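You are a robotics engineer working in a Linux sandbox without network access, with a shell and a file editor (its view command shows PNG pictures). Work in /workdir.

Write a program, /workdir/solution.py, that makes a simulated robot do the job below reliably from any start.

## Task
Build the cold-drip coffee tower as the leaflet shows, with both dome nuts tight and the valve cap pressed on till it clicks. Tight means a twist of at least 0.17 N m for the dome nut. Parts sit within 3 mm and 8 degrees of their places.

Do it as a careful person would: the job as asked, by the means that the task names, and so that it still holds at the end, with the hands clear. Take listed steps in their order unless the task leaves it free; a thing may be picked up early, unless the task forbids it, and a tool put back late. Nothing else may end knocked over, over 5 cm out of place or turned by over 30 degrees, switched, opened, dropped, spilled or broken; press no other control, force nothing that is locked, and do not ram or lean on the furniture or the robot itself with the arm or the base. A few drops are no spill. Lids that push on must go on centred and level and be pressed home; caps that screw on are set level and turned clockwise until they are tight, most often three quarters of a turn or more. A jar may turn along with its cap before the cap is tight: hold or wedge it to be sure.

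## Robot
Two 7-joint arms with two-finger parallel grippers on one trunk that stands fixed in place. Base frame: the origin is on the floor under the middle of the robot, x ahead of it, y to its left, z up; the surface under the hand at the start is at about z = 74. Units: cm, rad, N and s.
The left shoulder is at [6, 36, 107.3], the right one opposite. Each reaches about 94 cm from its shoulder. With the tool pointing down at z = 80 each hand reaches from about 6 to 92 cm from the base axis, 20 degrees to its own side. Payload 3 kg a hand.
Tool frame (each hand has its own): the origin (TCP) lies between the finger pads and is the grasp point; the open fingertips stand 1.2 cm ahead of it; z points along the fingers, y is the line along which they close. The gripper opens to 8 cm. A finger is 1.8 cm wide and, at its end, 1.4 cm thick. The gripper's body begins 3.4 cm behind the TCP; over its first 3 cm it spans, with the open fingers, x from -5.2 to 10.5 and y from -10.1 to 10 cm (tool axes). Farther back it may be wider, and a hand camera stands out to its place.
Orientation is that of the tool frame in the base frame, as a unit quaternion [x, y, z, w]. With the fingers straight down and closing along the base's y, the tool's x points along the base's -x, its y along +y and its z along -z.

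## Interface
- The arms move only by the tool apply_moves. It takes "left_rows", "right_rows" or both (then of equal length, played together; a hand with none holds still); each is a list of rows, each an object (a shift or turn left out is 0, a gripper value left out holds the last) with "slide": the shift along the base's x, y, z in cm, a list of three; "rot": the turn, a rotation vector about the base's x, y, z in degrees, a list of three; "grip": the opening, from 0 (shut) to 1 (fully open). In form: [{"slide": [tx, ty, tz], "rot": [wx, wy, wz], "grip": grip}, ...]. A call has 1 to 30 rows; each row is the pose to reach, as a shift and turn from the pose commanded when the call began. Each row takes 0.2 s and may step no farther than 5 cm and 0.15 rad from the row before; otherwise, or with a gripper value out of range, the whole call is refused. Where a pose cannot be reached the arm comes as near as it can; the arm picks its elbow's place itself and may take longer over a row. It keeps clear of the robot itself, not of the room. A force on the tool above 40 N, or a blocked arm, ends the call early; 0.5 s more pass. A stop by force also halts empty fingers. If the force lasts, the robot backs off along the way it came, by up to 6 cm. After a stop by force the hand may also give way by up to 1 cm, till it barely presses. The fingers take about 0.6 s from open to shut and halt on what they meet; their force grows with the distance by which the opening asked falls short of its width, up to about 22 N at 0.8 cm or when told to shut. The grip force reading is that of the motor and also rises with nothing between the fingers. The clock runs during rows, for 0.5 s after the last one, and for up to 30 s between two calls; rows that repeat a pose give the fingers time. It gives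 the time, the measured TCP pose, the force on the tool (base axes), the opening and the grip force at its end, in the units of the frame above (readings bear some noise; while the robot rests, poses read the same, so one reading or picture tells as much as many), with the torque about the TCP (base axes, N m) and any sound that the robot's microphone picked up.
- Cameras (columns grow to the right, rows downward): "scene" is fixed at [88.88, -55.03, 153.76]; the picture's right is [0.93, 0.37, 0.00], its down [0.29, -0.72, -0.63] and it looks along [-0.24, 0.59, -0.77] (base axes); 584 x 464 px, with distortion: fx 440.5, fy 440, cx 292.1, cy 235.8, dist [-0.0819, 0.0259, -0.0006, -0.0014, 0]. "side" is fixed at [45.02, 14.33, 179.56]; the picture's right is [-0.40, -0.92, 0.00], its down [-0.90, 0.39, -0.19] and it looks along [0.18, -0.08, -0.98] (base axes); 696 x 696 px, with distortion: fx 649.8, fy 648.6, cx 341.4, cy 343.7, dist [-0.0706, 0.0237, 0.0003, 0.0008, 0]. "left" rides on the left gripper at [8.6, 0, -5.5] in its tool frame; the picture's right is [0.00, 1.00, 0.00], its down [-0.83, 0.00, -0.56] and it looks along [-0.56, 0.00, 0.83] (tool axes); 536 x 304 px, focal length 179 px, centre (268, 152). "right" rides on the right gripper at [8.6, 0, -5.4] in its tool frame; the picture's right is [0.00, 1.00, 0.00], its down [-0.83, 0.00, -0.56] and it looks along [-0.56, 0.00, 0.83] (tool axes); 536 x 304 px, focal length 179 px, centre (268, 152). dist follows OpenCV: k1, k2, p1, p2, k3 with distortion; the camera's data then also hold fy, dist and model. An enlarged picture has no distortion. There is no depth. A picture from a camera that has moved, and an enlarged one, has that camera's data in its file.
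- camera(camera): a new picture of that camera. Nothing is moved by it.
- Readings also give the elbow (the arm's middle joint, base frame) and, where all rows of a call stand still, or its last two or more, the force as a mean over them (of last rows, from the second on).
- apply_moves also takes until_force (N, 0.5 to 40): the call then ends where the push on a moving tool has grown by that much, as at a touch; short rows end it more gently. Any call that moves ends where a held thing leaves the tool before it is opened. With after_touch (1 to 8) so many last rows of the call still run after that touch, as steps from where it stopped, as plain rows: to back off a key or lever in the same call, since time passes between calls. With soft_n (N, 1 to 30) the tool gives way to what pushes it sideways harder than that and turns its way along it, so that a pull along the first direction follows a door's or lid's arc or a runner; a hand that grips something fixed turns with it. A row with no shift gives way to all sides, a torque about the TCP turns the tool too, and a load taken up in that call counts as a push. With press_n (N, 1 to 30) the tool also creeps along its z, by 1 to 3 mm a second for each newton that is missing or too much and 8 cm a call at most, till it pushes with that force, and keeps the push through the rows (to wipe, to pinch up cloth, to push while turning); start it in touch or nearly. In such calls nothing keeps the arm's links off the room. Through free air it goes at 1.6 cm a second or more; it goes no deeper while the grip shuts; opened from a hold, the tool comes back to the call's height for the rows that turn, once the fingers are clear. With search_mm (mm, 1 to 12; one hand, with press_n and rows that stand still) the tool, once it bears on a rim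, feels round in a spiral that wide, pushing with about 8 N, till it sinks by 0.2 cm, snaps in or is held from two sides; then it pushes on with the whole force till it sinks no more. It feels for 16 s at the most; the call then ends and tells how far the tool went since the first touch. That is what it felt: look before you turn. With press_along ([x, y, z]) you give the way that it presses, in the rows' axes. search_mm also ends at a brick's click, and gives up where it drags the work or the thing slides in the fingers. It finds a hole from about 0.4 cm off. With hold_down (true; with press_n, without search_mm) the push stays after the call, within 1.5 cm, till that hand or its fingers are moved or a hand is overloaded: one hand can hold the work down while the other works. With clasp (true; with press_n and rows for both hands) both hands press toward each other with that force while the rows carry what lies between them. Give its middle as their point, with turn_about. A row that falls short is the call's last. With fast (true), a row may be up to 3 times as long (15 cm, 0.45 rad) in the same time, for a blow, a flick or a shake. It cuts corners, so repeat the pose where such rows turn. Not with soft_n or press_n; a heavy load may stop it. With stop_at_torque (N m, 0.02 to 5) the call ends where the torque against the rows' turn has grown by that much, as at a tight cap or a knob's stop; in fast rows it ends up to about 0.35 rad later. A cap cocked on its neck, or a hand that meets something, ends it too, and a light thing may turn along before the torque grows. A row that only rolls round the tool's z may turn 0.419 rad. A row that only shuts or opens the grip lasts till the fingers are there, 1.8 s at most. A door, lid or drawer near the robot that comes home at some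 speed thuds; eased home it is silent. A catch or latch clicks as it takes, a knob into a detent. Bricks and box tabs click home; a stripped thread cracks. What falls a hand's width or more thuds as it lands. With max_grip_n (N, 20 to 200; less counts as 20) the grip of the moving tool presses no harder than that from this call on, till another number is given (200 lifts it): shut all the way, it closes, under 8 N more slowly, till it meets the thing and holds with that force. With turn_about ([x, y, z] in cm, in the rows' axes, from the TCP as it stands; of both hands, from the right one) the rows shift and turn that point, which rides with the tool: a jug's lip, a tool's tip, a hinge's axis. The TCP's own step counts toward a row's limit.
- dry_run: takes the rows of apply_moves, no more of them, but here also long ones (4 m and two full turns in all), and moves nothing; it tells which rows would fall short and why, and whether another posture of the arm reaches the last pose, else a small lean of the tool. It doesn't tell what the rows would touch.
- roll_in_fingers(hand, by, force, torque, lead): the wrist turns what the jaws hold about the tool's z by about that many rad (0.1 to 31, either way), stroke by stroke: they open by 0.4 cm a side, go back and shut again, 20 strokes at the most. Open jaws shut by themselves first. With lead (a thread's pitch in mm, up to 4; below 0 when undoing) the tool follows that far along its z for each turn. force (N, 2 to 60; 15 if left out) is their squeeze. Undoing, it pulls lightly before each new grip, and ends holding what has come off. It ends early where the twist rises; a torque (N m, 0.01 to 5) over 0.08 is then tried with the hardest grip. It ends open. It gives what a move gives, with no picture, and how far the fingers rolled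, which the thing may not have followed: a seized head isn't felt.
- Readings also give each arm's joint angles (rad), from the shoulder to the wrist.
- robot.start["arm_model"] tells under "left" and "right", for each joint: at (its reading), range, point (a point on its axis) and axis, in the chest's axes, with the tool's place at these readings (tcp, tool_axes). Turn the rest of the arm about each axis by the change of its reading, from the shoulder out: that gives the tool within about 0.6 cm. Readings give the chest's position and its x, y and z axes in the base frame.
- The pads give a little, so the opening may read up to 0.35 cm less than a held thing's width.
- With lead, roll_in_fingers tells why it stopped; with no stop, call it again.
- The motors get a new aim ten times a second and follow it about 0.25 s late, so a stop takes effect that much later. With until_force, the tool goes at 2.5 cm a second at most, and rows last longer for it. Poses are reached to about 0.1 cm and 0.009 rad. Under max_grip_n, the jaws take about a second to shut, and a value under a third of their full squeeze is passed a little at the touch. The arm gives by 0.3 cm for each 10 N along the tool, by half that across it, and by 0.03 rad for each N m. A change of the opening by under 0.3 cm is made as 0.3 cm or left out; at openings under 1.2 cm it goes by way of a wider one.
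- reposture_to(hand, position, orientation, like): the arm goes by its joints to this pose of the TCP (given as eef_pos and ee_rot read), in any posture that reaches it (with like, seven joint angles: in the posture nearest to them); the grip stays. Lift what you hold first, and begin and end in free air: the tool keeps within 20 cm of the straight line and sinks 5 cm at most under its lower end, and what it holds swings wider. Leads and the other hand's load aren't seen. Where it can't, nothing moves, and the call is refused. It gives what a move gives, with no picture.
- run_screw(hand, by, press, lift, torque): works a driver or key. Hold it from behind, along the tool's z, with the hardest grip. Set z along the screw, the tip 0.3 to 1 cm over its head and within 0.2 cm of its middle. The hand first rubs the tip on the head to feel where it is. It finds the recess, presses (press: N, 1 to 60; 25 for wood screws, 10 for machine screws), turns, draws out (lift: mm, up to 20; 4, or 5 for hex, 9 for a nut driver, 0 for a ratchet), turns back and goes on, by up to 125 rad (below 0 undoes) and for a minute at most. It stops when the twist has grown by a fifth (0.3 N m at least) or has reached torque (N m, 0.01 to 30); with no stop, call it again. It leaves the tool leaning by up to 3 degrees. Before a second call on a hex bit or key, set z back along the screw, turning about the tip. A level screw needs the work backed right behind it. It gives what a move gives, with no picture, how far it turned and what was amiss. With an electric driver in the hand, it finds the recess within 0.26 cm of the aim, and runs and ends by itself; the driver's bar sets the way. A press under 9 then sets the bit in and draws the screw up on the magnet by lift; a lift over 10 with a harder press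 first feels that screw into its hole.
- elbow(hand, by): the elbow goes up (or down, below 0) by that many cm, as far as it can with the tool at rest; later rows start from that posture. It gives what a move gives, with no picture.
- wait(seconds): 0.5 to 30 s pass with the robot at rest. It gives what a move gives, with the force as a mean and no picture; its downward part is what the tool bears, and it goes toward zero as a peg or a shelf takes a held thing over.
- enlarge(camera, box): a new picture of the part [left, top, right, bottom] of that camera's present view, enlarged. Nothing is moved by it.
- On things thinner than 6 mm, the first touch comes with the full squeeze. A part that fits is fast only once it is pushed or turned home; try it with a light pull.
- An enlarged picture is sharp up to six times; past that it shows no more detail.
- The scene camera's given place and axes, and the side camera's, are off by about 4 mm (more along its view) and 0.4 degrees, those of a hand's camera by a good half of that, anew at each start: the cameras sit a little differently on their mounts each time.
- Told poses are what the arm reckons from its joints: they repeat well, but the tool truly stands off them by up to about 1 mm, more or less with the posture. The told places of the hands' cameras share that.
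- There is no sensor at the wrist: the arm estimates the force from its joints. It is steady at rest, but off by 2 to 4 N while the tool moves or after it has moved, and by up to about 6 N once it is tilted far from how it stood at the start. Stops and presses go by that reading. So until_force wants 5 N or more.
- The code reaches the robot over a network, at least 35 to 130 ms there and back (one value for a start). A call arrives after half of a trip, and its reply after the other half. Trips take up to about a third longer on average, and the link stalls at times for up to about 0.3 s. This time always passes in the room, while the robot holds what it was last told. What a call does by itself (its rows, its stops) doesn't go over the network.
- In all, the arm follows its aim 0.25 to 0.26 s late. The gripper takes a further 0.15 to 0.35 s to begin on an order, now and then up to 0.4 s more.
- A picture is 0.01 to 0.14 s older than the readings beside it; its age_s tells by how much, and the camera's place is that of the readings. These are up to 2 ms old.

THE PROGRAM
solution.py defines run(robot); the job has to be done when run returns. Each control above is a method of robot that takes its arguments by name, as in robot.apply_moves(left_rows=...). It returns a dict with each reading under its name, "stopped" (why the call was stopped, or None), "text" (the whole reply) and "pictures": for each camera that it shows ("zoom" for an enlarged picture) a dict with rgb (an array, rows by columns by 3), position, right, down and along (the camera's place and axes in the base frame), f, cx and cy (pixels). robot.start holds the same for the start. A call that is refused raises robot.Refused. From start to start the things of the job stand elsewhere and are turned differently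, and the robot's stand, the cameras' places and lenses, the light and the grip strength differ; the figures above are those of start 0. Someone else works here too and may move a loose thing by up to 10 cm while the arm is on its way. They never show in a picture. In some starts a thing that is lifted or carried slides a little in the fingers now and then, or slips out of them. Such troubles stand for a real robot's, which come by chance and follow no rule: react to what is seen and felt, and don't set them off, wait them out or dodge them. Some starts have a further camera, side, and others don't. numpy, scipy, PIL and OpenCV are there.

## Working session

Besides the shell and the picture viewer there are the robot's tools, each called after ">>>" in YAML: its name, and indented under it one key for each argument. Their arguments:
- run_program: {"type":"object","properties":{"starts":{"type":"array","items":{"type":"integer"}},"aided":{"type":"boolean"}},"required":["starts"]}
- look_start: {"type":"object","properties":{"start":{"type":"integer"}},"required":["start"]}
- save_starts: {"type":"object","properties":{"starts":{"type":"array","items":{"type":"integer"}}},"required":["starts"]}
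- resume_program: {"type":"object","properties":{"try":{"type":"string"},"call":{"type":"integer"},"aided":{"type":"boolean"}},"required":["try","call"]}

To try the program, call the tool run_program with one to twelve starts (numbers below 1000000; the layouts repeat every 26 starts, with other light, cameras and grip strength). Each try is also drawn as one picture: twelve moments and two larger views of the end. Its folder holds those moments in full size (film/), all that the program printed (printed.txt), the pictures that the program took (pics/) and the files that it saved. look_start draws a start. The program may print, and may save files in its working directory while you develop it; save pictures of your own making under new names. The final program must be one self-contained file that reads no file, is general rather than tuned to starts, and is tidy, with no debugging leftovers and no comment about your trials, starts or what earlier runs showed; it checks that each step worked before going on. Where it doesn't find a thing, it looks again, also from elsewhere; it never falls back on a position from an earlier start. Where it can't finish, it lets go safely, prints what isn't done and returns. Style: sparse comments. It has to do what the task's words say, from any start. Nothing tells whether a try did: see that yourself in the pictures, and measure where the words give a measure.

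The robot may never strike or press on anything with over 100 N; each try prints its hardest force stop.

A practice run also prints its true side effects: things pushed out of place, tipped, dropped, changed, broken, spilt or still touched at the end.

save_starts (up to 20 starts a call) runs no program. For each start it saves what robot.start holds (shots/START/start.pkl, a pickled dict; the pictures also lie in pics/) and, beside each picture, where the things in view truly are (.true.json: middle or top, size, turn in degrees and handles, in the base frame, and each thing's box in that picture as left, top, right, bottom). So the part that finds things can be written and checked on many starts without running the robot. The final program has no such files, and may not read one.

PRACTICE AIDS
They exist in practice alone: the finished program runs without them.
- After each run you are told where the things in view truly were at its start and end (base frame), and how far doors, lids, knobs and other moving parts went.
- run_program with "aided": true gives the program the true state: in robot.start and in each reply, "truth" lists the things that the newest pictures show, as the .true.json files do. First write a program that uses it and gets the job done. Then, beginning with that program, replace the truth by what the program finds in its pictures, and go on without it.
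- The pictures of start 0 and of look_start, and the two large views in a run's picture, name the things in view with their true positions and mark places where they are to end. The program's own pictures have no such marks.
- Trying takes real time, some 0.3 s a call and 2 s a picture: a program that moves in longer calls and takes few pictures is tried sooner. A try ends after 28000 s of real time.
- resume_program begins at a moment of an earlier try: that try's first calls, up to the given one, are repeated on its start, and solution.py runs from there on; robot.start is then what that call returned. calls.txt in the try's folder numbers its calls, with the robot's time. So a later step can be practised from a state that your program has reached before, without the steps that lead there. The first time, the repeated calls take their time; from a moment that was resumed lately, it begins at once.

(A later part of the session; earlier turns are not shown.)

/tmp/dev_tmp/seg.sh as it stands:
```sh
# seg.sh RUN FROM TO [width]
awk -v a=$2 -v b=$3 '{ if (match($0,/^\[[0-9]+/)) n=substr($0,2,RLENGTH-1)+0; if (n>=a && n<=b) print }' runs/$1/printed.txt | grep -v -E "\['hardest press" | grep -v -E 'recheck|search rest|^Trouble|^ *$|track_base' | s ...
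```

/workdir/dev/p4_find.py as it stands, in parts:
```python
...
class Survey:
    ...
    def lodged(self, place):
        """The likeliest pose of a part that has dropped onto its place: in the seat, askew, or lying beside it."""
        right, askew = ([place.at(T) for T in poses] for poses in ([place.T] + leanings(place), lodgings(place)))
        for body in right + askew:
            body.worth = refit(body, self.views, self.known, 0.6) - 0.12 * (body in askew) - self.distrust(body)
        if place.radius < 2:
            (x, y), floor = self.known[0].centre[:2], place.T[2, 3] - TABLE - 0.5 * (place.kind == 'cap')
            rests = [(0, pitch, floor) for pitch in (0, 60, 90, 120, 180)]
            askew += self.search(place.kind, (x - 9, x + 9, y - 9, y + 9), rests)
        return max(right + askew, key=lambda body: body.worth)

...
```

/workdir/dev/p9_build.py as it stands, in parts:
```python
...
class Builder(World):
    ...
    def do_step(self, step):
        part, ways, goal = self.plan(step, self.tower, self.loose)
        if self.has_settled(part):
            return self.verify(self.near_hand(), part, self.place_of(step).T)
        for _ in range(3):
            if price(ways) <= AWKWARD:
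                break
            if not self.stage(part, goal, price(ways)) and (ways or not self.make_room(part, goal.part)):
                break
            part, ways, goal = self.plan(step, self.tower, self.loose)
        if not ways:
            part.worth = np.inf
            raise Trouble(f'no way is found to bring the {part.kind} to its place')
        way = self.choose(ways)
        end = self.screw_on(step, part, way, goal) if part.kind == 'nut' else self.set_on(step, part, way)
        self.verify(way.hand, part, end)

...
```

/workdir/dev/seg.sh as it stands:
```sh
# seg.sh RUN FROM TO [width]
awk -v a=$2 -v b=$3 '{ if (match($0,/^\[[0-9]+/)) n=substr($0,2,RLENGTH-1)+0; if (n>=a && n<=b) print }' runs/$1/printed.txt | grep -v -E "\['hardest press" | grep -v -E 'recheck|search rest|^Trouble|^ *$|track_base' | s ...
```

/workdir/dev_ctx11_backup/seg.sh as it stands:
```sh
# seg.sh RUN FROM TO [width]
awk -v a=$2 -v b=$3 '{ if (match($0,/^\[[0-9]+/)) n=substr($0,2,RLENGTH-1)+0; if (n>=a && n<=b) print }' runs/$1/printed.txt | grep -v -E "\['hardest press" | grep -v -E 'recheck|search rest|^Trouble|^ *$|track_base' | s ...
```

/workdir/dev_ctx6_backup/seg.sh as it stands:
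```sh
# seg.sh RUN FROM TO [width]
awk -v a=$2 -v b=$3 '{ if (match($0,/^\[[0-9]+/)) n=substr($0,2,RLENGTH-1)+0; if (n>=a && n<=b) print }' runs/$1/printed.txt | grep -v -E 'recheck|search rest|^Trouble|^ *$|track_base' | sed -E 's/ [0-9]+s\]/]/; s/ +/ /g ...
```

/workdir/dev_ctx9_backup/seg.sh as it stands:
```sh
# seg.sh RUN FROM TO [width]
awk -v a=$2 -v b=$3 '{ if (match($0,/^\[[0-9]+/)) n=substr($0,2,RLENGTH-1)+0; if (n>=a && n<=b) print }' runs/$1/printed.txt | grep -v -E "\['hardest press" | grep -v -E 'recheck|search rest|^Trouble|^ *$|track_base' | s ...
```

>>> run_program:
  starts: [105,106,107,108,109,110,111,113]
  aided: true

```text
start 105: the program ran to its end; ended at 1978 s after 1129 calls; force stops 0; side effects: none; picture: runs/034_start105/film.png
truly, at the start (base frame, cm): tower base middle [77.3, -3.5, 76.1], turned -85.0 degrees; lower post middle [85.2, -18.8, 81.8], turned -89.0 degrees; upper post middle [85.4, -28.0, 81.1], turned -89.0 degrees; tower shelf middle [60.6, -16.0, 74.6], turned 17.0 degrees; lower post middle [85.3, -23.4, 81.8], turned -89.0 degrees; upper post middle [85.4, -32.6, 81.1], turned -89.0 degrees; tower shelf middle [71.9, -32.8, 75.9], turned -79.0 degrees; coffee flask middle [58.6, 6.8, 77.9], turned -35.0 degrees; flask funnel middle [50.3, -0.5, 74.8], turned -178.0 degrees; brew glass middle [86.2, 17.0, 76.9], turned -114.0 degrees; water tank middle [68.6, 26.6, 78.8], turned -165.0 degrees; filter disc middle [62.2, -2.1, 76.2], turned -121.0 degrees; drip sieve middle [68.6, 11.9, 74.7], turned -96.0 degrees; valve needle middle [85.5, -37.3, 79.8], turned -89.0 degrees; tank lid middle [58.7, 24.7, 74.8], turned 55.0 degrees; dome nut middle [55.5, -6.1, 74.9], turned 92.0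 degrees
truly, at the end (base frame, cm): tower base middle [77.3, -3.5, 76.1], turned -85.0 degrees; lower post middle [77.9, -10.3, 83.6], turned -85.0 degrees; upper post middle [76.8, 3.2, 95.1], turned -85.0 degrees; tower shelf middle [77.3, -3.5, 99.6], turned 94.0 degrees; lower post middle [76.8, 3.2, 83.6], turned -175.0 degrees; upper post middle [77.9, -10.3, 95.1], turned -86.0 degrees; tower shelf middle [77.3, -3.5, 88.4], turned 94.0 degrees; coffee flask middle [77.3, -3.6, 80.2], turned -60.0 degrees; flask funnel middle [77.4, -3.6, 84.1], turned 157.0 degrees; brew glass middle [77.3, -3.4, 90.6], turned -62.0 degrees; water tank middle [77.3, -3.4, 102.4], turned 170.0 degrees; filter disc middle [77.3, -3.5, 91.7], turned -129.0 degrees; drip sieve middle [77.4, -3.4, 94.9], turned -107.0 degrees; valve needle middle [77.3, -3.4, 104.2], turned -57.0 degrees; tank lid middle [77.2, -3.4, 107.3], turned 15.0 degrees; dome nut middle [76.8, 3.2, 101.1], turned 72.0 degrees
                                                                                                                                                                                                                                                                                                                                                                                                                                                                                                                                                                                                                                                                                                                                                                                                                                                                                                                                                                                                                                                                                                                                                                                                                                                                                                                                                                                                                                             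                                                                                                                                                                                                                                                                                                                                                                                                                                                                                                                                                                                                                                                                                                                                                                                                                                                                                                                                                                                                                                                                                                                  
[1129 1978s] END tower 16 real 2743

start 106: the program ran to its end; ended at 1289 s after 918 calls; force stops 0; side effects: none; picture: runs/034_start106/film.png
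truly, at the start (base frame, cm): tower base middle [68.0, -3.4, 76.1], turned 8.0 degrees; lower post middle [74.7, -19.5, 81.8], turned -97.0 degrees; upper post middle [73.6, -28.6, 81.1], turned -97.0 degrees; tower shelf middle [48.9, -28.2, 76.0], turned -76.0 degrees; lower post middle [74.1, -24.0, 81.8], turned -97.0 degrees; upper post middle [73.0, -33.1, 81.1], turned -97.0 degrees; tower shelf middle [59.5, -27.3, 76.0], turned -82.0 degrees; coffee flask middle [58.9, 21.9, 77.9], turned -152.0 degrees; flask funnel middle [56.7, 9.0, 74.8], turned -153.0 degrees; brew glass middle [71.0, 36.0, 78.2], turned -16.0 degrees; water tank middle [44.1, 16.4, 78.8], turned 52.0 degrees; filter disc middle [42.5, -13.3, 76.2], turned -153.0 degrees; drip sieve middle [49.9, 26.3, 74.7], turned 80.0 degrees; valve needle middle [72.3, -37.8, 79.8], turned -97.0 degrees; tank lid middle [46.2, 0.5, 74.8], turned -66.0 degrees; dome nut middle [53.4, -13.0, 74.9], turned 112.0 degrees
truly, at the end (base frame, cm): tower base middle [68.0, -3.4, 76.1], turned 8.0 degrees; lower post middle [74.7, -2.5, 83.6], turned -172.0 degrees; upper post middle [74.7, -2.5, 95.1], turned -82.0 degrees; tower shelf middle [48.9, -28.2, 76.0], turned -76.0 degrees; lower post middle [61.2, -4.3, 83.7], turned 6.0 degrees; upper post middle [72.1, -2.7, 95.1], turned 11.0 degrees; tower shelf middle [68.0, -3.4, 88.4], turned 8.0 degrees; coffee flask middle [68.0, -3.4, 80.2], turned -174.0 degrees; flask funnel middle [68.0, -3.3, 84.1], turned -161.0 degrees; brew glass middle [68.0, -3.5, 90.6], turned -54.0 degrees; water tank middle [44.1, 16.4, 78.8], turned 52.0 degrees; filter disc middle [68.0, -3.5, 91.8], turned -129.0 degrees; drip sieve middle [68.1, -3.5, 95.0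], turned 58.0 degrees; valve needle middle [72.3, -37.8, 79.8], turned -97.0 degrees; tank lid middle [46.2, 0.5, 74.8], turned -66.0 degrees; dome nut middle [53.4, -13.0, 74.9], turned 112.0 degrees
                                                                                                                                                                                                                                                                                                                                                                                                                                                                                                                                                                                                                                                                                                                                                                                                                                                                                                                                                                                                                                                                                                                                                                                                                                                                                                                                                                                                                                                                                                                                                                                                                                                                                                                                                                                                                                                                                                                                                                                                                                                                                                                                                                                                                                                                                      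                                                                                                                                                                                                                                                                           
[918 1259s] END tower 9 real 1714

start 107: the program ran to its end; ended at 2384 s after 1540 calls; force stops 0; side effects: none; picture: runs/034_start107/film.png
truly, at the start (base frame, cm): tower base middle [56.8, -3.0, 76.1], turned -90.0 degrees; lower post middle [74.7, -24.6, 81.8], turned -92.0 degrees; upper post middle [74.4, -33.8, 81.1], turned -92.0 degrees; tower shelf middle [52.7, -31.7, 76.0], turned -77.0 degrees; lower post middle [74.6, -29.2, 81.8], turned -92.0 degrees; upper post middle [74.2, -38.4, 81.1], turned -92.0 degrees; tower shelf middle [61.5, -29.6, 76.0], turned -77.0 degrees; coffee flask middle [54.8, 13.9, 77.9], turned -160.0 degrees; flask funnel middle [45.6, 18.0, 74.8], turned -51.0 degrees; brew glass middle [69.3, -5.7, 78.2], turned -16.0 degrees; water tank middle [77.7, -6.5, 78.8], turned 19.0 degrees; filter disc middle [43.9, -21.8, 76.2], turned 171.0 degrees; drip sieve middle [55.7, 28.2, 74.7], turned -50.0 degrees; valve needle middle [74.0, -43.1, 79.8], turned -92.0 degrees; tank lid middle [44.3, -5.7, 74.8], turned -129.0 degrees; dome nut middle [53.0, -15.9, 74.9], turned 48.0 degrees
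truly, at the end (base frame, cm): tower base middle [56.8, -3.0, 76.1], turned -90.0 degrees; lower post middle [56.8, 3.8, 83.6], turned -91.0 degrees; upper post middle [56.7, -9.8, 95.1], turned -90.0 degrees; tower shelf middle [56.8, -3.0, 88.4], turned -90.0 degrees; lower post middle [56.7, -9.8, 83.6], turned -1.0 degrees; upper post middle [56.8, 3.8, 95.1], turned 0.0 degrees; tower shelf middle [56.8, -3.0, 99.6], turned 90.0 degrees; coffee flask middle [56.8, -3.0, 80.2], turned -175.0 degrees; flask funnel middle [56.8, -3.0, 84.1], turned -51.0 degrees; brew glass middle [56.8, -3.0, 90.6], turned -46.0 degrees; water tank middle [56.8, -2.9, 102.4], turned 93.0 degrees; filter disc middle [56.8, -3.0, 91.7], turned -158.0 degrees; drip sieve middle [56.8, -2.9, 94.9], turned -96.0 degrees; valve needle middle [56.7, -2.9, 104.2], turned -38.0 degrees; tank lid middle [56.7, -2.9, 107.3], turned -129.0 degrees; dome nut middle [56.8, 3.8, 101.1], turned 34.0 degrees
                                                                                                                                                                                                                                                                                                                                                                                                                                                                                                                                                                                                                                                                                                                                                                                                                                                                                                                                                                                                                                                                                                                                                                                                                                                                                                                                                                                                                                                          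                                                                                                                                                                                                                                                                                                                                                                                                                                                                                                                                                                                                                                                                                                                                                                                                                                                                                                                                                                                                                                                                                                     
[1540 2384s] END tower 16 real 2924

start 108: the program ran to its end; ended at 2001 s after 1228 calls; force stops 0; side effects: none; picture: runs/034_start108/film.png
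truly, at the start (base frame, cm): tower base middle [63.6, -1.6, 76.1], turned -90.0 degrees; lower post middle [72.6, -15.9, 81.8], turned -83.0 degrees; upper post middle [73.8, -25.1, 81.1], turned -83.0 degrees; tower shelf middle [52.6, -23.5, 76.0], turned -95.0 degrees; lower post middle [73.2, -20.5, 81.8], turned -83.0 degrees; upper post middle [74.4, -29.6, 81.1], turned -83.0 degrees; tower shelf middle [61.6, -24.3, 76.0], turned -95.0 degrees; coffee flask middle [42.1, 14.0, 77.9], turned -54.0 degrees; flask funnel middle [60.8, 29.9, 74.8], turned 71.0 degrees; brew glass middle [79.9, 28.1, 78.2], turned -130.0 degrees; water tank middle [74.5, 2.0, 78.8], turned -141.0 degrees; filter disc middle [50.2, -3.4, 76.2], turned -53.0 degrees; drip sieve middle [52.3, 25.5, 74.7], turned 169.0 degrees; valve needle middle [75.0, -34.3, 79.8], turned -83.0 degrees; tank lid middle [51.9, 7.5, 74.8], turned 29.0 degrees; dome nut middle [44.6, -20.7, 74.9], turned -128.0 degrees
truly, at the end (base frame, cm): tower base middle [63.6, -1.6, 76.1], turned -90.0 degrees; lower post middle [63.6, -8.4, 83.6], turned -90.0 degrees; upper post middle [63.6, -8.4, 95.1], turned -90.0 degrees; tower shelf middle [63.6, -1.6, 88.4], turned -90.0 degrees; lower post middle [63.6, 5.2, 83.6], turned 0.0 degrees; upper post middle [63.6, 5.2, 95.1], turned -1.0 degrees; tower shelf middle [63.6, -1.6, 99.6], turned -90.0 degrees; coffee flask middle [63.7, -1.6, 80.2], turned -83.0 degrees; flask funnel middle [63.7, -1.7, 84.1], turned 22.0 degrees; brew glass middle [63.6, -1.5, 90.6], turned -159.0 degrees; water tank middle [63.6, -1.7, 102.4], turned -156.0 degrees; filter disc middle [63.6, -1.4, 91.7], turned -51.0 degrees; drip sieve middle [63.6, -1.5, 94.9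], turned 139.0 degrees; valve needle middle [63.6, -1.7, 104.2], turned -44.0 degrees; tank lid middle [63.6, -1.6, 107.3], turned 0.0 degrees; dome nut middle [63.6, 5.2, 101.1], turned -147.0 degrees
                                                                                                                                                                                                                                                                                                                                                                                                                                                                                                                                                                                                                                                                                                                                                                                                                                                                                                                                                                                                                                                                                                                                                                                                                                                                                                                                                                                                                                                                                                                                                                                                                                                                                                                                                                                                                                                                                                                                                                                                                                                                                                                                                                                                                                                                                     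                                                                                                                                                                                                                                                                          
[1228 2001s] END tower 17 real 2713

start 109: the program ran to its end; ended at 1787 s after 1037 calls; force stops 0; side effects: none; picture: runs/034_start109/film.png
truly, at the start (base frame, cm): tower base middle [64.6, -0.7, 76.1], turned -92.0 degrees; lower post middle [74.4, -19.7, 81.8], turned -88.0 degrees; upper post middle [74.7, -28.9, 81.1], turned -88.0 degrees; tower shelf middle [48.2, -36.7, 75.6], turned -98.0 degrees; lower post middle [74.5, -24.3, 81.8], turned -88.0 degrees; upper post middle [74.9, -33.5, 81.1], turned -88.0 degrees; tower shelf middle [56.4, -29.6, 76.0], turned -95.0 degrees; coffee flask middle [47.9, 0.5, 77.9], turned 47.0 degrees; flask funnel middle [61.4, 35.1, 74.8], turned -74.0 degrees; brew glass middle [56.9, 24.9, 78.2], turned -18.0 degrees; water tank middle [77.8, -2.0, 78.8], turned -124.0 degrees; filter disc middle [49.5, -10.6, 76.2], turned -177.0 degrees; drip sieve middle [50.3, 11.7, 74.7], turned -8.0 degrees; valve needle middle [75.0, -38.2, 79.8], turned -88.0 degrees; tank lid middle [48.4, 20.2, 74.8], turned -77.0 degrees; dome nut middle [55.5, -6.7, 74.9], turned 57.0 degrees
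truly, at the end (base frame, cm): tower base middle [64.6, -0.7, 76.1], turned -92.0 degrees; lower post middle [64.3, -7.4, 83.6], turned -92.0 degrees; upper post middle [64.3, -7.4, 95.1], turned -92.0 degrees; tower shelf middle [64.6, -0.6, 99.6], turned -93.0 degrees; lower post middle [64.9, 6.1, 83.6], turned -3.0 degrees; upper post middle [64.9, 6.2, 95.1], turned -3.0 degrees; tower shelf middle [64.7, -0.6, 88.4], turned -92.0 degrees; coffee flask middle [64.6, -0.7, 80.2], turned 61.0 degrees; flask funnel middle [64.7, -0.6, 84.1], turned -107.0 degrees; brew glass middle [64.6, -0.6, 90.6], turned -37.0 degrees; water tank middle [64.6, -0.6, 102.4], turned -96.0 degrees; filter disc middle [64.5, -0.6, 91.7], turned -149.0 degrees; drip sieve middle [64.6, -0.6, 94.9], turned -25.0 degrees; valve needle middle [64.6, -0.7, 104.2], turned -47.0 degrees; tank lid middle [64.6, -0.7, 107.3], turned -94.0 degrees; dome nut middle [64.9, 6.2, 101.1], turned 54.0 degrees
                                                                                                                                                                                                                                                                                                                                                                                                                                                                                                                                                                                                                                                                                                                                                                                                                                                                                                                                                                                                                                                                                                                                                                                                                                                                                                                                                                                                                                                         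                                                                                                                                                                                                                                                                                                                                                                                                                                                                                                                                                                                                                                                                                                                                                                                                                                                                                                                                                                                                                                                                                                      
[1037 1786s] END tower 17 real 2567

start 110: the program ran to its end; ended at 2021 s after 1342 calls; force stops 0; side effects: none; picture: runs/034_start110/film.png
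truly, at the start (base frame, cm): tower base middle [73.4, -2.7, 76.1], turned 57.0 degrees; lower post middle [76.2, -18.1, 81.8], turned -86.0 degrees; upper post middle [76.8, -27.3, 81.1], turned -86.0 degrees; tower shelf middle [56.4, -30.5, 76.0], turned -94.0 degrees; lower post middle [76.5, -22.7, 81.8], turned -86.0 degrees; upper post middle [77.1, -31.9, 81.1], turned -86.0 degrees; tower shelf middle [65.4, -31.0, 76.0], turned -94.0 degrees; coffee flask middle [58.5, 29.0, 77.9], turned 66.0 degrees; flask funnel middle [49.1, 26.5, 74.8], turned 165.0 degrees; brew glass middle [70.3, 33.9, 78.2], turned -127.0 degrees; water tank middle [88.1, 17.5, 76.9], turned -93.0 degrees; filter disc middle [58.2, -13.6, 76.2], turned 145.0 degrees; drip sieve middle [66.1, 13.5, 74.7], turned -8.0 degrees; valve needle middle [77.5, -36.6, 79.8], turned -86.0 degrees; tank lid middle [56.2, 17.5, 74.8], turned -90.0 degrees; dome nut middle [47.0, -1.4, 74.9], turned -84.0 degrees
truly, at the end (base frame, cm): tower base middle [73.4, -2.7, 76.1], turned 57.0 degrees; lower post middle [77.1, 3.0, 83.6], turned -123.0 degrees; upper post middle [69.7, -8.4, 95.1], turned -33.0 degrees; tower shelf middle [73.3, -2.6, 99.6], turned -123.0 degrees; lower post middle [69.7, -8.4, 83.6], turned -33.0 degrees; upper post middle [77.0, 3.0, 95.1], turned -123.0 degrees; tower shelf middle [73.4, -2.6, 88.4], turned -123.0 degrees; coffee flask middle [73.4, -2.8, 80.2], turned 33.0 degrees; flask funnel middle [73.5, -2.8, 84.1], turned 134.0 degrees; brew glass middle [73.4, -2.6, 90.6], turned -161.0 degrees; water tank middle [55.6, -5.0, 77.3], turned -91.0 degrees; filter disc middle [73.4, -2.6, 91.7], turned 142.0 degrees; drip sieve middle [73.4, -2.6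, 94.9], turned -26.0 degrees; valve needle middle [77.4, -36.6, 79.8], turned -86.0 degrees; tank lid middle [56.2, 17.5, 74.8], turned -90.0 degrees; dome nut middle [77.0, 3.0, 101.1], turned -98.0 degrees
                                                                                                                                                                                                                                                                                                                                                                                                                                                                                                                                                                                                                                                                                                                                                                                                                                                                                                                                                                                                                                                                                                                                                                                                                                                                                                                                                                                                                                                                                                                                                                                                                                                                                                                                                                                                                                                                                                                                                                                                                                                                                                                                                                                                                                                                               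                                                                                                                                                                                                                                                                                
[1342 2021s] END tower 12 real 2830

start 111: the program ran to its end; ended at 1873 s after 1063 calls; force stops 0; side effects: none; picture: runs/034_start111/film.png
truly, at the start (base frame, cm): tower base middle [72.8, -4.4, 76.1], turned -88.0 degrees; lower post middle [82.4, -23.2, 81.8], turned -87.0 degrees; upper post middle [82.9, -32.4, 81.1], turned -87.0 degrees; tower shelf middle [59.4, -47.3, 74.6], turned 85.0 degrees; lower post middle [82.6, -27.8, 81.8], turned -87.0 degrees; upper post middle [83.1, -37.0, 81.1], turned -87.0 degrees; tower shelf middle [68.0, -30.7, 75.8], turned -88.0 degrees; coffee flask middle [68.6, 28.4, 77.9], turned -60.0 degrees; flask funnel middle [65.6, 16.7, 74.8], turned -2.0 degrees; brew glass middle [55.2, 26.6, 78.2], turned 172.0 degrees; water tank middle [86.3, -0.9, 78.8], turned -151.0 degrees; filter disc middle [60.7, -12.3, 76.2], turned 98.0 degrees; drip sieve middle [48.7, 17.1, 74.7], turned -54.0 degrees; valve needle middle [83.4, -41.7, 79.8], turned -87.0 degrees; tank lid middle [58.7, 8.3, 74.8], turned 90.0 degrees; dome nut middle [60.6, -0.1, 74.9], turned 49.0 degrees
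truly, at the end (base frame, cm): tower base middle [72.8, -4.4, 76.1], turned -88.0 degrees; lower post middle [73.0, -11.2, 83.6], turned -89.0 degrees; upper post middle [72.9, -11.1, 95.1], turned -89.0 degrees; tower shelf middle [72.8, -4.4, 99.6], turned 91.0 degrees; lower post middle [72.6, 2.4, 83.6], turned 1.0 degrees; upper post middle [72.6, 2.3, 95.1], turned 1.0 degrees; tower shelf middle [72.8, -4.4, 88.4], turned -89.0 degrees; coffee flask middle [72.8, -4.4, 80.2], turned -89.0 degrees; flask funnel middle [72.8, -4.4, 84.1], turned -18.0 degrees; brew glass middle [72.7, -4.4, 90.6], turned 140.0 degrees; water tank middle [72.7, -4.3, 102.4], turned -149.0 degrees; filter disc middle [72.8, -4.4, 91.7], turned 100.0 degrees; drip sieve middle [72.8, -4.4, 94.9], turned -82.0 degrees; valve needle middle [72.8, -4.3, 104.2], turned -57.0 degrees; tank lid middle [72.8, -4.3, 107.3], turned 66.0 degrees; dome nut middle [72.9, -11.1, 101.1], turned 17.0 degrees
                                                                                                                                                                                                                                                                                                                                                                                                                                                                                                                                                                                                                                                                                                                                                                                                                                                                                                                                                                                                                                                                                                                                                                                                                                                                                                                                                                                                                                                         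                                                                                                                                                                                                                                                                                                                                                                                                                                                                                                                                                                                                                                                                                                                                                                                                                                                                                                                                                                                                                                                                                                      
[1063 1872s] END tower 17 real 2639

start 113: the program ran to its end; ended at 1940 s after 1106 calls; force stops 0; side effects: none; picture: runs/034_start113/film.png
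truly, at the start (base frame, cm): tower base middle [62.5, 2.0, 76.1], turned 85.0 degrees; lower post middle [74.7, -17.3, 81.8], turned -99.0 degrees; upper post middle [73.3, -26.4, 81.1], turned -99.0 degrees; tower shelf middle [50.7, -26.1, 76.0], turned -92.0 degrees; lower post middle [74.0, -21.8, 81.8], turned -99.0 degrees; upper post middle [72.6, -30.9, 81.1], turned -99.0 degrees; tower shelf middle [59.7, -26.5, 76.0], turned -92.0 degrees; coffee flask middle [58.7, 22.1, 77.9], turned -144.0 degrees; flask funnel middle [51.0, -1.5, 74.8], turned -169.0 degrees; brew glass middle [87.6, 20.5, 78.2], turned 27.0 degrees; water tank middle [75.6, -6.1, 78.8], turned 45.0 degrees; filter disc middle [50.2, 27.4, 76.2], turned -166.0 degrees; drip sieve middle [45.4, 9.3, 74.7], turned 47.0 degrees; valve needle middle [71.9, -35.6, 79.8], turned -99.0 degrees; tank lid middle [43.5, 18.5, 74.8], turned 67.0 degrees; dome nut middle [58.2, -13.1, 74.9], turned -117.0 degrees
truly, at the end (base frame, cm): tower base middle [62.5, 2.0, 76.1], turned 85.0 degrees; lower post middle [63.1, 8.8, 83.6], turned -5.0 degrees; upper post middle [61.9, -4.8, 95.1], turned -95.0 degrees; tower shelf middle [62.5, 2.0, 88.4], turned -95.0 degrees; lower post middle [61.9, -4.8, 83.6], turned -5.0 degrees; upper post middle [63.1, 8.7, 95.1], turned -5.0 degrees; tower shelf middle [62.5, 2.0, 99.6], turned -95.0 degrees; coffee flask middle [62.6, 2.1, 80.2], turned -165.0 degrees; flask funnel middle [62.6, 2.0, 84.1], turned -158.0 degrees; brew glass middle [62.6, 2.0, 90.6], turned 38.0 degrees; water tank middle [62.5, 1.9, 102.4], turned 70.0 degrees; filter disc middle [62.5, 2.0, 91.7], turned 173.0 degrees; drip sieve middle [62.5, 2.0, 94.9], turned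 43.0 degrees; valve needle middle [62.5, 1.9, 104.2], turned -63.0 degrees; tank lid middle [62.5, 1.9, 107.3], turned 27.0 degrees; dome nut middle [61.9, -4.8, 101.1], turned -129.0 degrees
                                                                                                                                                                                                                                                                                                                                                                                                                                                                                                                                                                                                                                                                                                                                                                                                                                                                                                                                                                                                                                                                                                                                                                                                                                                                                                                                                                                                                                                                                                                                                                                                                                                                                                                                                                                                                                                                                                                                                                                                                                                                                                                                                                                                                                                                                               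                                                                                                                                                                                                                                                                
[1106 1940s] END tower 16 real 2566
```

```bash
cd /workdir; for s in 105 106 107 108 109 110 111 113; do echo "== $s"; grep -E 'DROP|TROUBLE|BUG|LODGED' runs/034_start$s/printed.txt | grep -v 'injected slip' | grep -v 'EMPTY' | sed -E "s/',\) .*//; s/ [0-9]+s\]/]/; s/TROUBLE \('/ ! /; s/DROP ([a-z ]+) \[.*\] \[(.*)\]/DROP \1/; s/is found to bring the//; s/ to its place//; s/ +/ /g; s/\[ /[/g; s/LODGED [a-z ]+worth/L/; s/ERR.*tilt/t/" | cut -c1-75 | tr '\n' ' '; echo; done; grep -h EMPTY runs/034_*/printed.txt | sed -E 's/.*LODGED //; s/ +/ /g; s/EMPTY worth//; s/\[.*//' | sort | tr '\n' ';'
```

```text
== 105
[171] DROP lower post [191] L 1.18 [-0.01 -0.01 -0. ] tilt 0 3 t 0.0/0 yaw -1.1 [308] DROP glass [325] L 1.07 [0.04 0.13 -0.07] tilt 0 3 t 0.0/0 [396] DROP sieve [412] L 0.93 [0.03 0.06 0. ] tilt 0 3 t 0.0/0 [434] DROP upper post [438] ! no clear way [439] ! the right hand fell short [439] ! no clear way [440] ! the right hand fell short [440] ! no clear way [441] ! the right hand fell short [441] ! no clear way [442] ! the right hand fell short [459] L 1.11 [0.01 -0.01 -0. ] tilt 0 3 t 0.0/0 yaw -0.3 [522] DROP shelf [526] ! the right hand fell short [526] ! no clear way [527] ! the right hand fell short [540] L 1.23 [0.01 -0.06 0.02] tilt 0 3 t 0.1/0 yaw -0.3 [956] DROP needle [974] L 1.14 [-0.26 0.15 0.06] tilt 5 3 t 5.9/6 [1041] DROP cap [1045] ! the right hand fell short [1045] ! no clear way [1046] ! the right hand fell short [1046] ! no clear way [1047] ! the right hand fell short [1047] ! no clear way [1048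] ! the right hand fell short [1048] ! no clear way [1049] ! the right hand fell short [1063] L 0.45 [2.09 -1.31 0.56] tilt 92 3  [1126] ! the cap is not in the fingers 
== 106
[212] DROP lower post [231] L 1.21 [-0.04 -0.04 -0. ] tilt 0 3 t 0.0/0 yaw -0.1 [263] DROP shelf [282] L 1.20 [0.1 -0. -0.04] tilt 0 3 t 0.2/0 yaw -0.4 [310] DROP glass [329] L 1.16 [-0.12 -0.51 -0.14] tilt 0 3 t 0.0/0 [466] DROP upper post [485] L 0.33 [0.53 -0.1 1.49] tilt 21 3 t 21.3/29 yaw -2.2 [602] ! no way upper post [654] ! no way upper post [709] ! the nut is no longer where it was [814] ! no way upper post [866] ! no way upper post [918] ! no way upper post 
== 107
[229] DROP lower post [252] L 0.11 [0.21 0.14 1.38] tilt 18 3  [438] DROP shelf [457] L 1.12 [-0.05 0.06 -0.03] tilt 0 3 t 0.4/0 yaw -0.3 [482] DROP glass [501] L 1.09 [-0.2 -0.01 -0.12] tilt 0 3 t 0.0/0 [526] DROP filter [546] L 0.79 [-0.17 -0.17 0. ] tilt 0 3 t 0.0/0 [666] ! stopped in row 10 (right hand): the held thing left the tool; the c [768] ! stopped in row 5 (right hand): the held thing left the tool; the co [1072] ! stopped in row 5 (right hand): the held thing left the tool; the c [1162] DROP nut [1185] L 1.20 [0. -0.02 0.54] tilt 7 3  [1348] ! stopped in row 4 (right hand): the held thing left the tool; the c [1432] DROP needle [1456] L 1.12 [-0.04 0.14 0.02] tilt 6 3 t 6.1/6 [1530] DROP cap [1534] ! the right hand fell short [1534] ! no clear way [1535] ! the right hand fell short [1535] ! no clear way [1536] ! the right hand fell short [1536] ! no clear way [1537] ! the right hand fell short [1537] ! no clear way [1538] ! the right hand fell short [1538] ! no clear way [1539] ! the right hand fell short 
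== 108
[106] DROP flask [125] L 0.96 [-0.05 -0.01 0. ] tilt 0 3 t 0.0/0 [138] ! the funnel is not in the fingers [319] DROP shelf [335] L 1.17 [-0. 0.07 -0.04] tilt 0 3 t 0.0/0 yaw 0.0 [393] DROP filter [412] L 0.86 [-0.03 -0.12 0. ] tilt 0 3 t 0.0/0 [488] DROP upper post [508] L 1.06 [-0.04 -0.05 -0. ] tilt 0 3 t 0.0/0 yaw -0.1 [627] DROP nut [646] L 1.28 [-0.1 0.14 0.57] tilt 3 3 t 3.9/0 [815] DROP nut [833] L 1.27 [-0.33 0.65 1.02] tilt 63 3  [1168] DROP cap [1188] L 1.15 [-0.01 0.07 0. ] tilt 0 3  
== 109
[131] DROP funnel [147] L 0.93 [-0.08 -0.05 0. ] tilt 0 3 t 0.0/0 [176] DROP lower post [195] L 1.24 [-0.01 0. -0. ] tilt 0 3 t 0.0/0 yaw -0.4 [219] DROP lower post [238] L 1.24 [-0.06 -0. -0. ] tilt 0 3 t 0.0/0 yaw -0.4 [406] DROP upper post [426] L 1.10 [-0.02 0.04 0. ] tilt 0 3 t 0.0/0 yaw -0.0 [456] DROP upper post [472] L 1.09 [0.03 -0.03 -0. ] tilt 0 3 t 0.0/0 yaw -0.3 [554] DROP nut [574] L 1.26 [0.01 0.06 0.48] tilt 3 3 t 4.0/0 [973] DROP lid [993] L 1.08 [-0.07 0.03 -0.15] tilt 0 3 t 0.7/0 
== 110
[51] ! the base is not to be seen [101] ! the base is not to be seen [326] DROP funnel [342] L 0.87 [0.08 -0.1 0. ] tilt 0 3 t 0.0/0 [408] DROP lower post [424] L 1.19 [-0.05 0.05 -0. ] tilt 0 3 t 0.0/0 yaw -0.3 [450] DROP shelf [466] L 1.23 [-0.03 -0.01 -0.04] tilt 0 3 t 0.4/0 yaw -0.5 [596] DROP upper post [612] L 1.14 [-0.32 0.08 0. ] tilt 0 3 t 0.0/0 yaw -0.3 [637] DROP upper post [660] L 0.95 [-0.05 -0.03 0. ] tilt 0 3 t 0.0/0 yaw -0.7 [891] DROP nut [913] L 1.38 [-0.32 0.16 0.8 ] tilt 46 3  [934] ! the nut is not in the fingers [954] L 0.40 [6.42 3.9 0.62] tilt 91 3  [1106] ! no nut is found [1120] L 0.40 [5.73 1.9 1.14] tilt 94 3  [1175] ! the nut is no longer where it was [1232] ! the nut is no longer where it was [1340] ! the nut is no longer where it was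 
== 111
[223] DROP funnel [242] L 0.92 [0.08 -0.14 0. ] tilt 0 3 t 0.0/0 [357] DROP shelf [373] L 1.29 [0.06 0.01 -0.03] tilt 0 3 t 0.1/0 yaw -0.0 [393] DROP glass [409] L 1.14 [-0.08 -0.04 -0.13] tilt 0 3 t 0.0/0 [496] DROP upper post [500] ! no clear way [501] ! the right hand fell short [501] ! no clear way [502] ! the right hand fell short [518] L 0.90 [-0.02 -0.02 0. ] tilt 0 3 t 0.0/0 yaw -0.7 [540] DROP upper post [556] L 0.95 [-0.02 -0.08 0. ] tilt 0 3 t 0.0/0 yaw -0.4 [587] DROP shelf [603] L 1.19 [0.03 0.04 -0.03] tilt 0 3 t 0.1/0 yaw -0.1 [984] DROP lid [988] ! the right hand fell short [1005] L 1.15 [0.11 0.01 0. ] tilt 0 3 t 0.0/0 
== 113
[104] DROP flask [123] L 0.88 [0.11 0.1 0. ] tilt 0 3 t 0.0/0 [182] DROP lower post [201] L 1.16 [-0.06 0.09 0. ] tilt 0 3 t 0.0/0 yaw 0.5 [306] DROP glass [326] L 1.05 [-0.04 0.05 -0.09] tilt 0 3 t 0.0/0 [479] DROP upper post [496] L 1.09 [0.01 0.03 0. ] tilt 0 3 t 0.0/0 yaw 0.3 [530] DROP shelf [546] L 1.10 [0.07 0.57 -0.01] tilt 0 3 t 0.2/0 yaw 0.1 [987] DROP lid [1003] L 1.17 [-0.03 -0.04 0. ] tilt 0 3 t 0.0/0 [1032] DROP cap [1048] L 0.58 [3.64 2.47 0.8 ] tilt 63 3  [1059] ! the cap is not in the fingers [1073] L 0.58 [3.6 2.51 0.79] tilt 63 3  [1082] ! the cap is not in the fingers [1096] L 0.58 [3.62 2.5 0.75] tilt 63 3  [1101] ! the cap is no longer where it was [1102] ! no clear way [1103] ! the right hand fell short [1103] ! no clear way [1104] ! the right hand fell short [1104] ! no clear way [1105] ! the right hand fell short [1105] ! no clear way [1106] ! the right hand fell short [1106] ! no clear way 
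cap  0.50 ;filter  0.39 ;filter  0.40 ;filter  0.41 ;flask  0.08 ;flask  0.10 ;flask  0.11 ;funnel  0.26 ;funnel  0.29 ;lid  0.28 ;lower post  0.08 ;lower post  0.08 ;lower post  0.09 ;lower post  0.14 ;needle  0.24 ;needle  0.24 ;needle  0.27 ;nut  0.40 ;nut  0.45 ;nut  0.48 ;nut  0.52 ;shelf  0.20 ;shelf  0.23 ;shelf  0.27 ;shelf  0.29 ;sieve  0.54 ;sieve  0.60 ;sieve  0.62 ;tank  0.06 ;tank  0.06 ;tank  0.08 ;tank  0.09 ;tank  0.10 ;upper post  0.15 ;upper post  0.18 ;upper post  0.19 ;upper post  0.19 ;
```

```bash
cd /workdir; sh dev/seg.sh 034_start105 428 445 330 | head -24; echo; sh dev/seg.sh 034_start113 1096 1104 330 | head -12; grep -n "^43[3-9] " runs/034_start105/calls.txt | cut -c1-300
```

```text
[428] held upper post shares [([53],53,9)] slid(tool) [-0.04 -0. -0.03] swung [-0.1 -0.27 -0. ] w 1.95 v2 ERR [-0.14 -0.11 -0.03] tilt 0.3/0 yaw -0.2
[433] held upper post shares [([71],71,9)] slid(tool) [-0.07 0. -0.01] swung [0.03 0.19 0. ] w 1.95 v2 ERR [-0.06 -0.06 -0.04] tilt 0.3/0 yaw -0.1
[433] track shelf v2 share 0.58 moved [0.11 -0.04 -0. ] turn [-0.03 0.19 -0.04] ERR [0.36 -0.12 -0.08] tilt 0.0/0 yaw -0.2
[434] DROP upper post [85.25 -28.06 75. ] [77.04 3.34 98.66]
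[436] TROUBLE ('injected slip',) carry_on>do_step>set_on>insert>_drop
[438] TROUBLE ('no clear way',) <module>>run>build>carry_on>let_go>park>travel>route
[439] apply_moves ['right hand out of reach,approached as far as the arm can: row 2 (row 2: the arm is stretched; short by 0.8 cm and 0.0 rad)']
[439] TROUBLE ('the right hand fell short',) _run_code><module>>run>build>carry_on>let_go>withdraw>move
[439] TROUBLE ('no clear way',) <module>>run>build>carry_on>let_go>park>travel>route
[440] apply_moves ['right hand out of reach,approached as far as the arm can: row 2 (row 2: the arm is stretched; short by 0.7 cm and 0.0 rad)']
[440] TROUBLE ('the right hand fell short',) _run_code><module>>run>build>carry_on>let_go>withdraw>move
[440] TROUBLE ('no clear way',) <module>>run>build>carry_on>let_go>park>travel>route
[441] apply_moves ['right hand out of reach,approached as far as the arm can: row 3 (row 3: the arm is stretched; short by 1.2 cm and 0.0 rad)']
[441] TROUBLE ('the right hand fell short',) _run_code><module>>run>build>carry_on>let_go>withdraw>move
[441] TROUBLE ('no clear way',) <module>>run>build>carry_on>let_go>park>travel>route
[442] apply_moves ['right hand out of reach,approached as far as the arm can: row 3 (row 3: the arm is stretched; short by 1.3 cm and 0.0 rad)']
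[442] TROUBLE ('the right hand fell short',) _run_code><module>>run>build>carry_on>let_go>withdraw>move

[1096] search cap fallen [(0.58,[66.9,4.6,109.7],63),(0.51,[67.1,4.8,110.1],86)]
[1096] LODGED cap worth 0.58 [3.62 2.5 0.75] tilt 63 3 
[1098] lean frame v2 share 0.54 moved [-0.07 -0.07 0.05] turn [0.02 0.25 0.14] 
[1098] lean no [54,21,20,24,19] ERR [0.16 -0.17 -0.08] tilt 0.2/0 yaw -0.3
[1098] awkward []
[1098] STEP 16 cap real 2432
[1098] pick cap [66.93 4.59 109.68] tilt 63 right cost 5.6 lean 13/60 hold [0. 0. 1.45] to [62.51 2.02 108.52]
[1101] refit cap v2 merit 0.30 share 0.10 moved [-0.08 0.2 0.04] 
[1101] TROUBLE ('the cap is no longer where it was',) carry_on>do_step>set_on>pick>grasp
[1102] apply_moves ['right hand out of reach,approached as far as the arm can: row 6 (row 6: the arm is stretched; short by 0.5 cm and 0.0 rad)']
[1102] TROUBLE ('no clear way',) <module>>run>build>carry_on>let_go>park>travel>route
[1103] apply_moves ['right hand out of reach,approached as far as the arm can: row 2 (row 2: the arm is stretched; short by 1.2 cm and 0.0 rad)']
433:433 644.0 s enlarge
434:434 645.6 s apply_moves
435:435 646.5 s apply_moves
436:436 647.7 s apply_moves
437:437 648.8 s apply_moves
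438:438 650.7 s apply_moves
439:439 669.7 s apply_moves
```

```bash
cd /workdir; sh dev/seg.sh 034_start110 0 160 170 | grep -E 'base|TROUBLE|calib' | head; echo; sh dev/seg.sh 034_start108 125 200 170 | head -14
```

```text
[51] search base [(0.62,[72.9,-2.5,76.0],0),(0.24,[94.9,-22.8,76.0],0)]
[51] TROUBLE ('the base is not to be seen',) <module>>run>build>carry_on>survey>take_stock
[101] search base [(0.62,[72.9,-2.6,76.0],0),(0.24,[95.0,-22.8,76.0],0)]
[101] TROUBLE ('the base is not to be seen',) <module>>run>build>carry_on>survey>take_stock
[151] search base [(0.77,[72.9,-2.5,76.0],0)]

[125] LODGED flask worth 0.96 [-0.05 -0.01 0. ] tilt 0 3 ERR [-0.1 0.03 -0.08] tilt 0.0/0
[125] awkward [('nut',6.4),('tank',6.5)]
[125] STEP 0 flask real 401
[127] inspect flask v2 share 0.54 moved [-0. -0.01 0.05] turn [0.04 -0.05 0. ] ERR [-0.06 0.02 -0.03] tilt 0.1/0
[127] STEP 1 funnel real 407
[127] pick funnel [60.74 29.87 74.81] tilt 0 left cost 1.1 lean 0/0 hold [0. 0. 1.6] to [63.54 -1.57 83.22]
[130] refit funnel v2 merit 1.50 share 0.73 moved [0.03 0.07 0. ] ERR [-0.03 0.04 0.01] tilt 0.0/0
[134] feel 10 met False left [-0.01 0.01 0.06] F [-2.0,-0.9,0.3]
[138] TROUBLE ('the funnel is not in the fingers',) carry_on>do_step>set_on>pick>grasp>close_on
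[191] search funnel [(1.34,[64.1,37.7,74.8],0),(0.36,[47.5,45.7,74.8],0)]
[191] awkward [('nut',6.4),('tank',6.5)]
[191] STEP 1 funnel real 457
[191] pick funnel [64.07 37.68 74.81] tilt 0 left cost 1.2 lean 0/0 hold [0. 0. 1.9] to [63.54 -1.57 83.22]
[197] refit funnel v2 merit 1.52 share 0.72 moved [0.07 -0.06 0. ] ERR [0.04 -0.08 0.01] tilt 0.0/0
```

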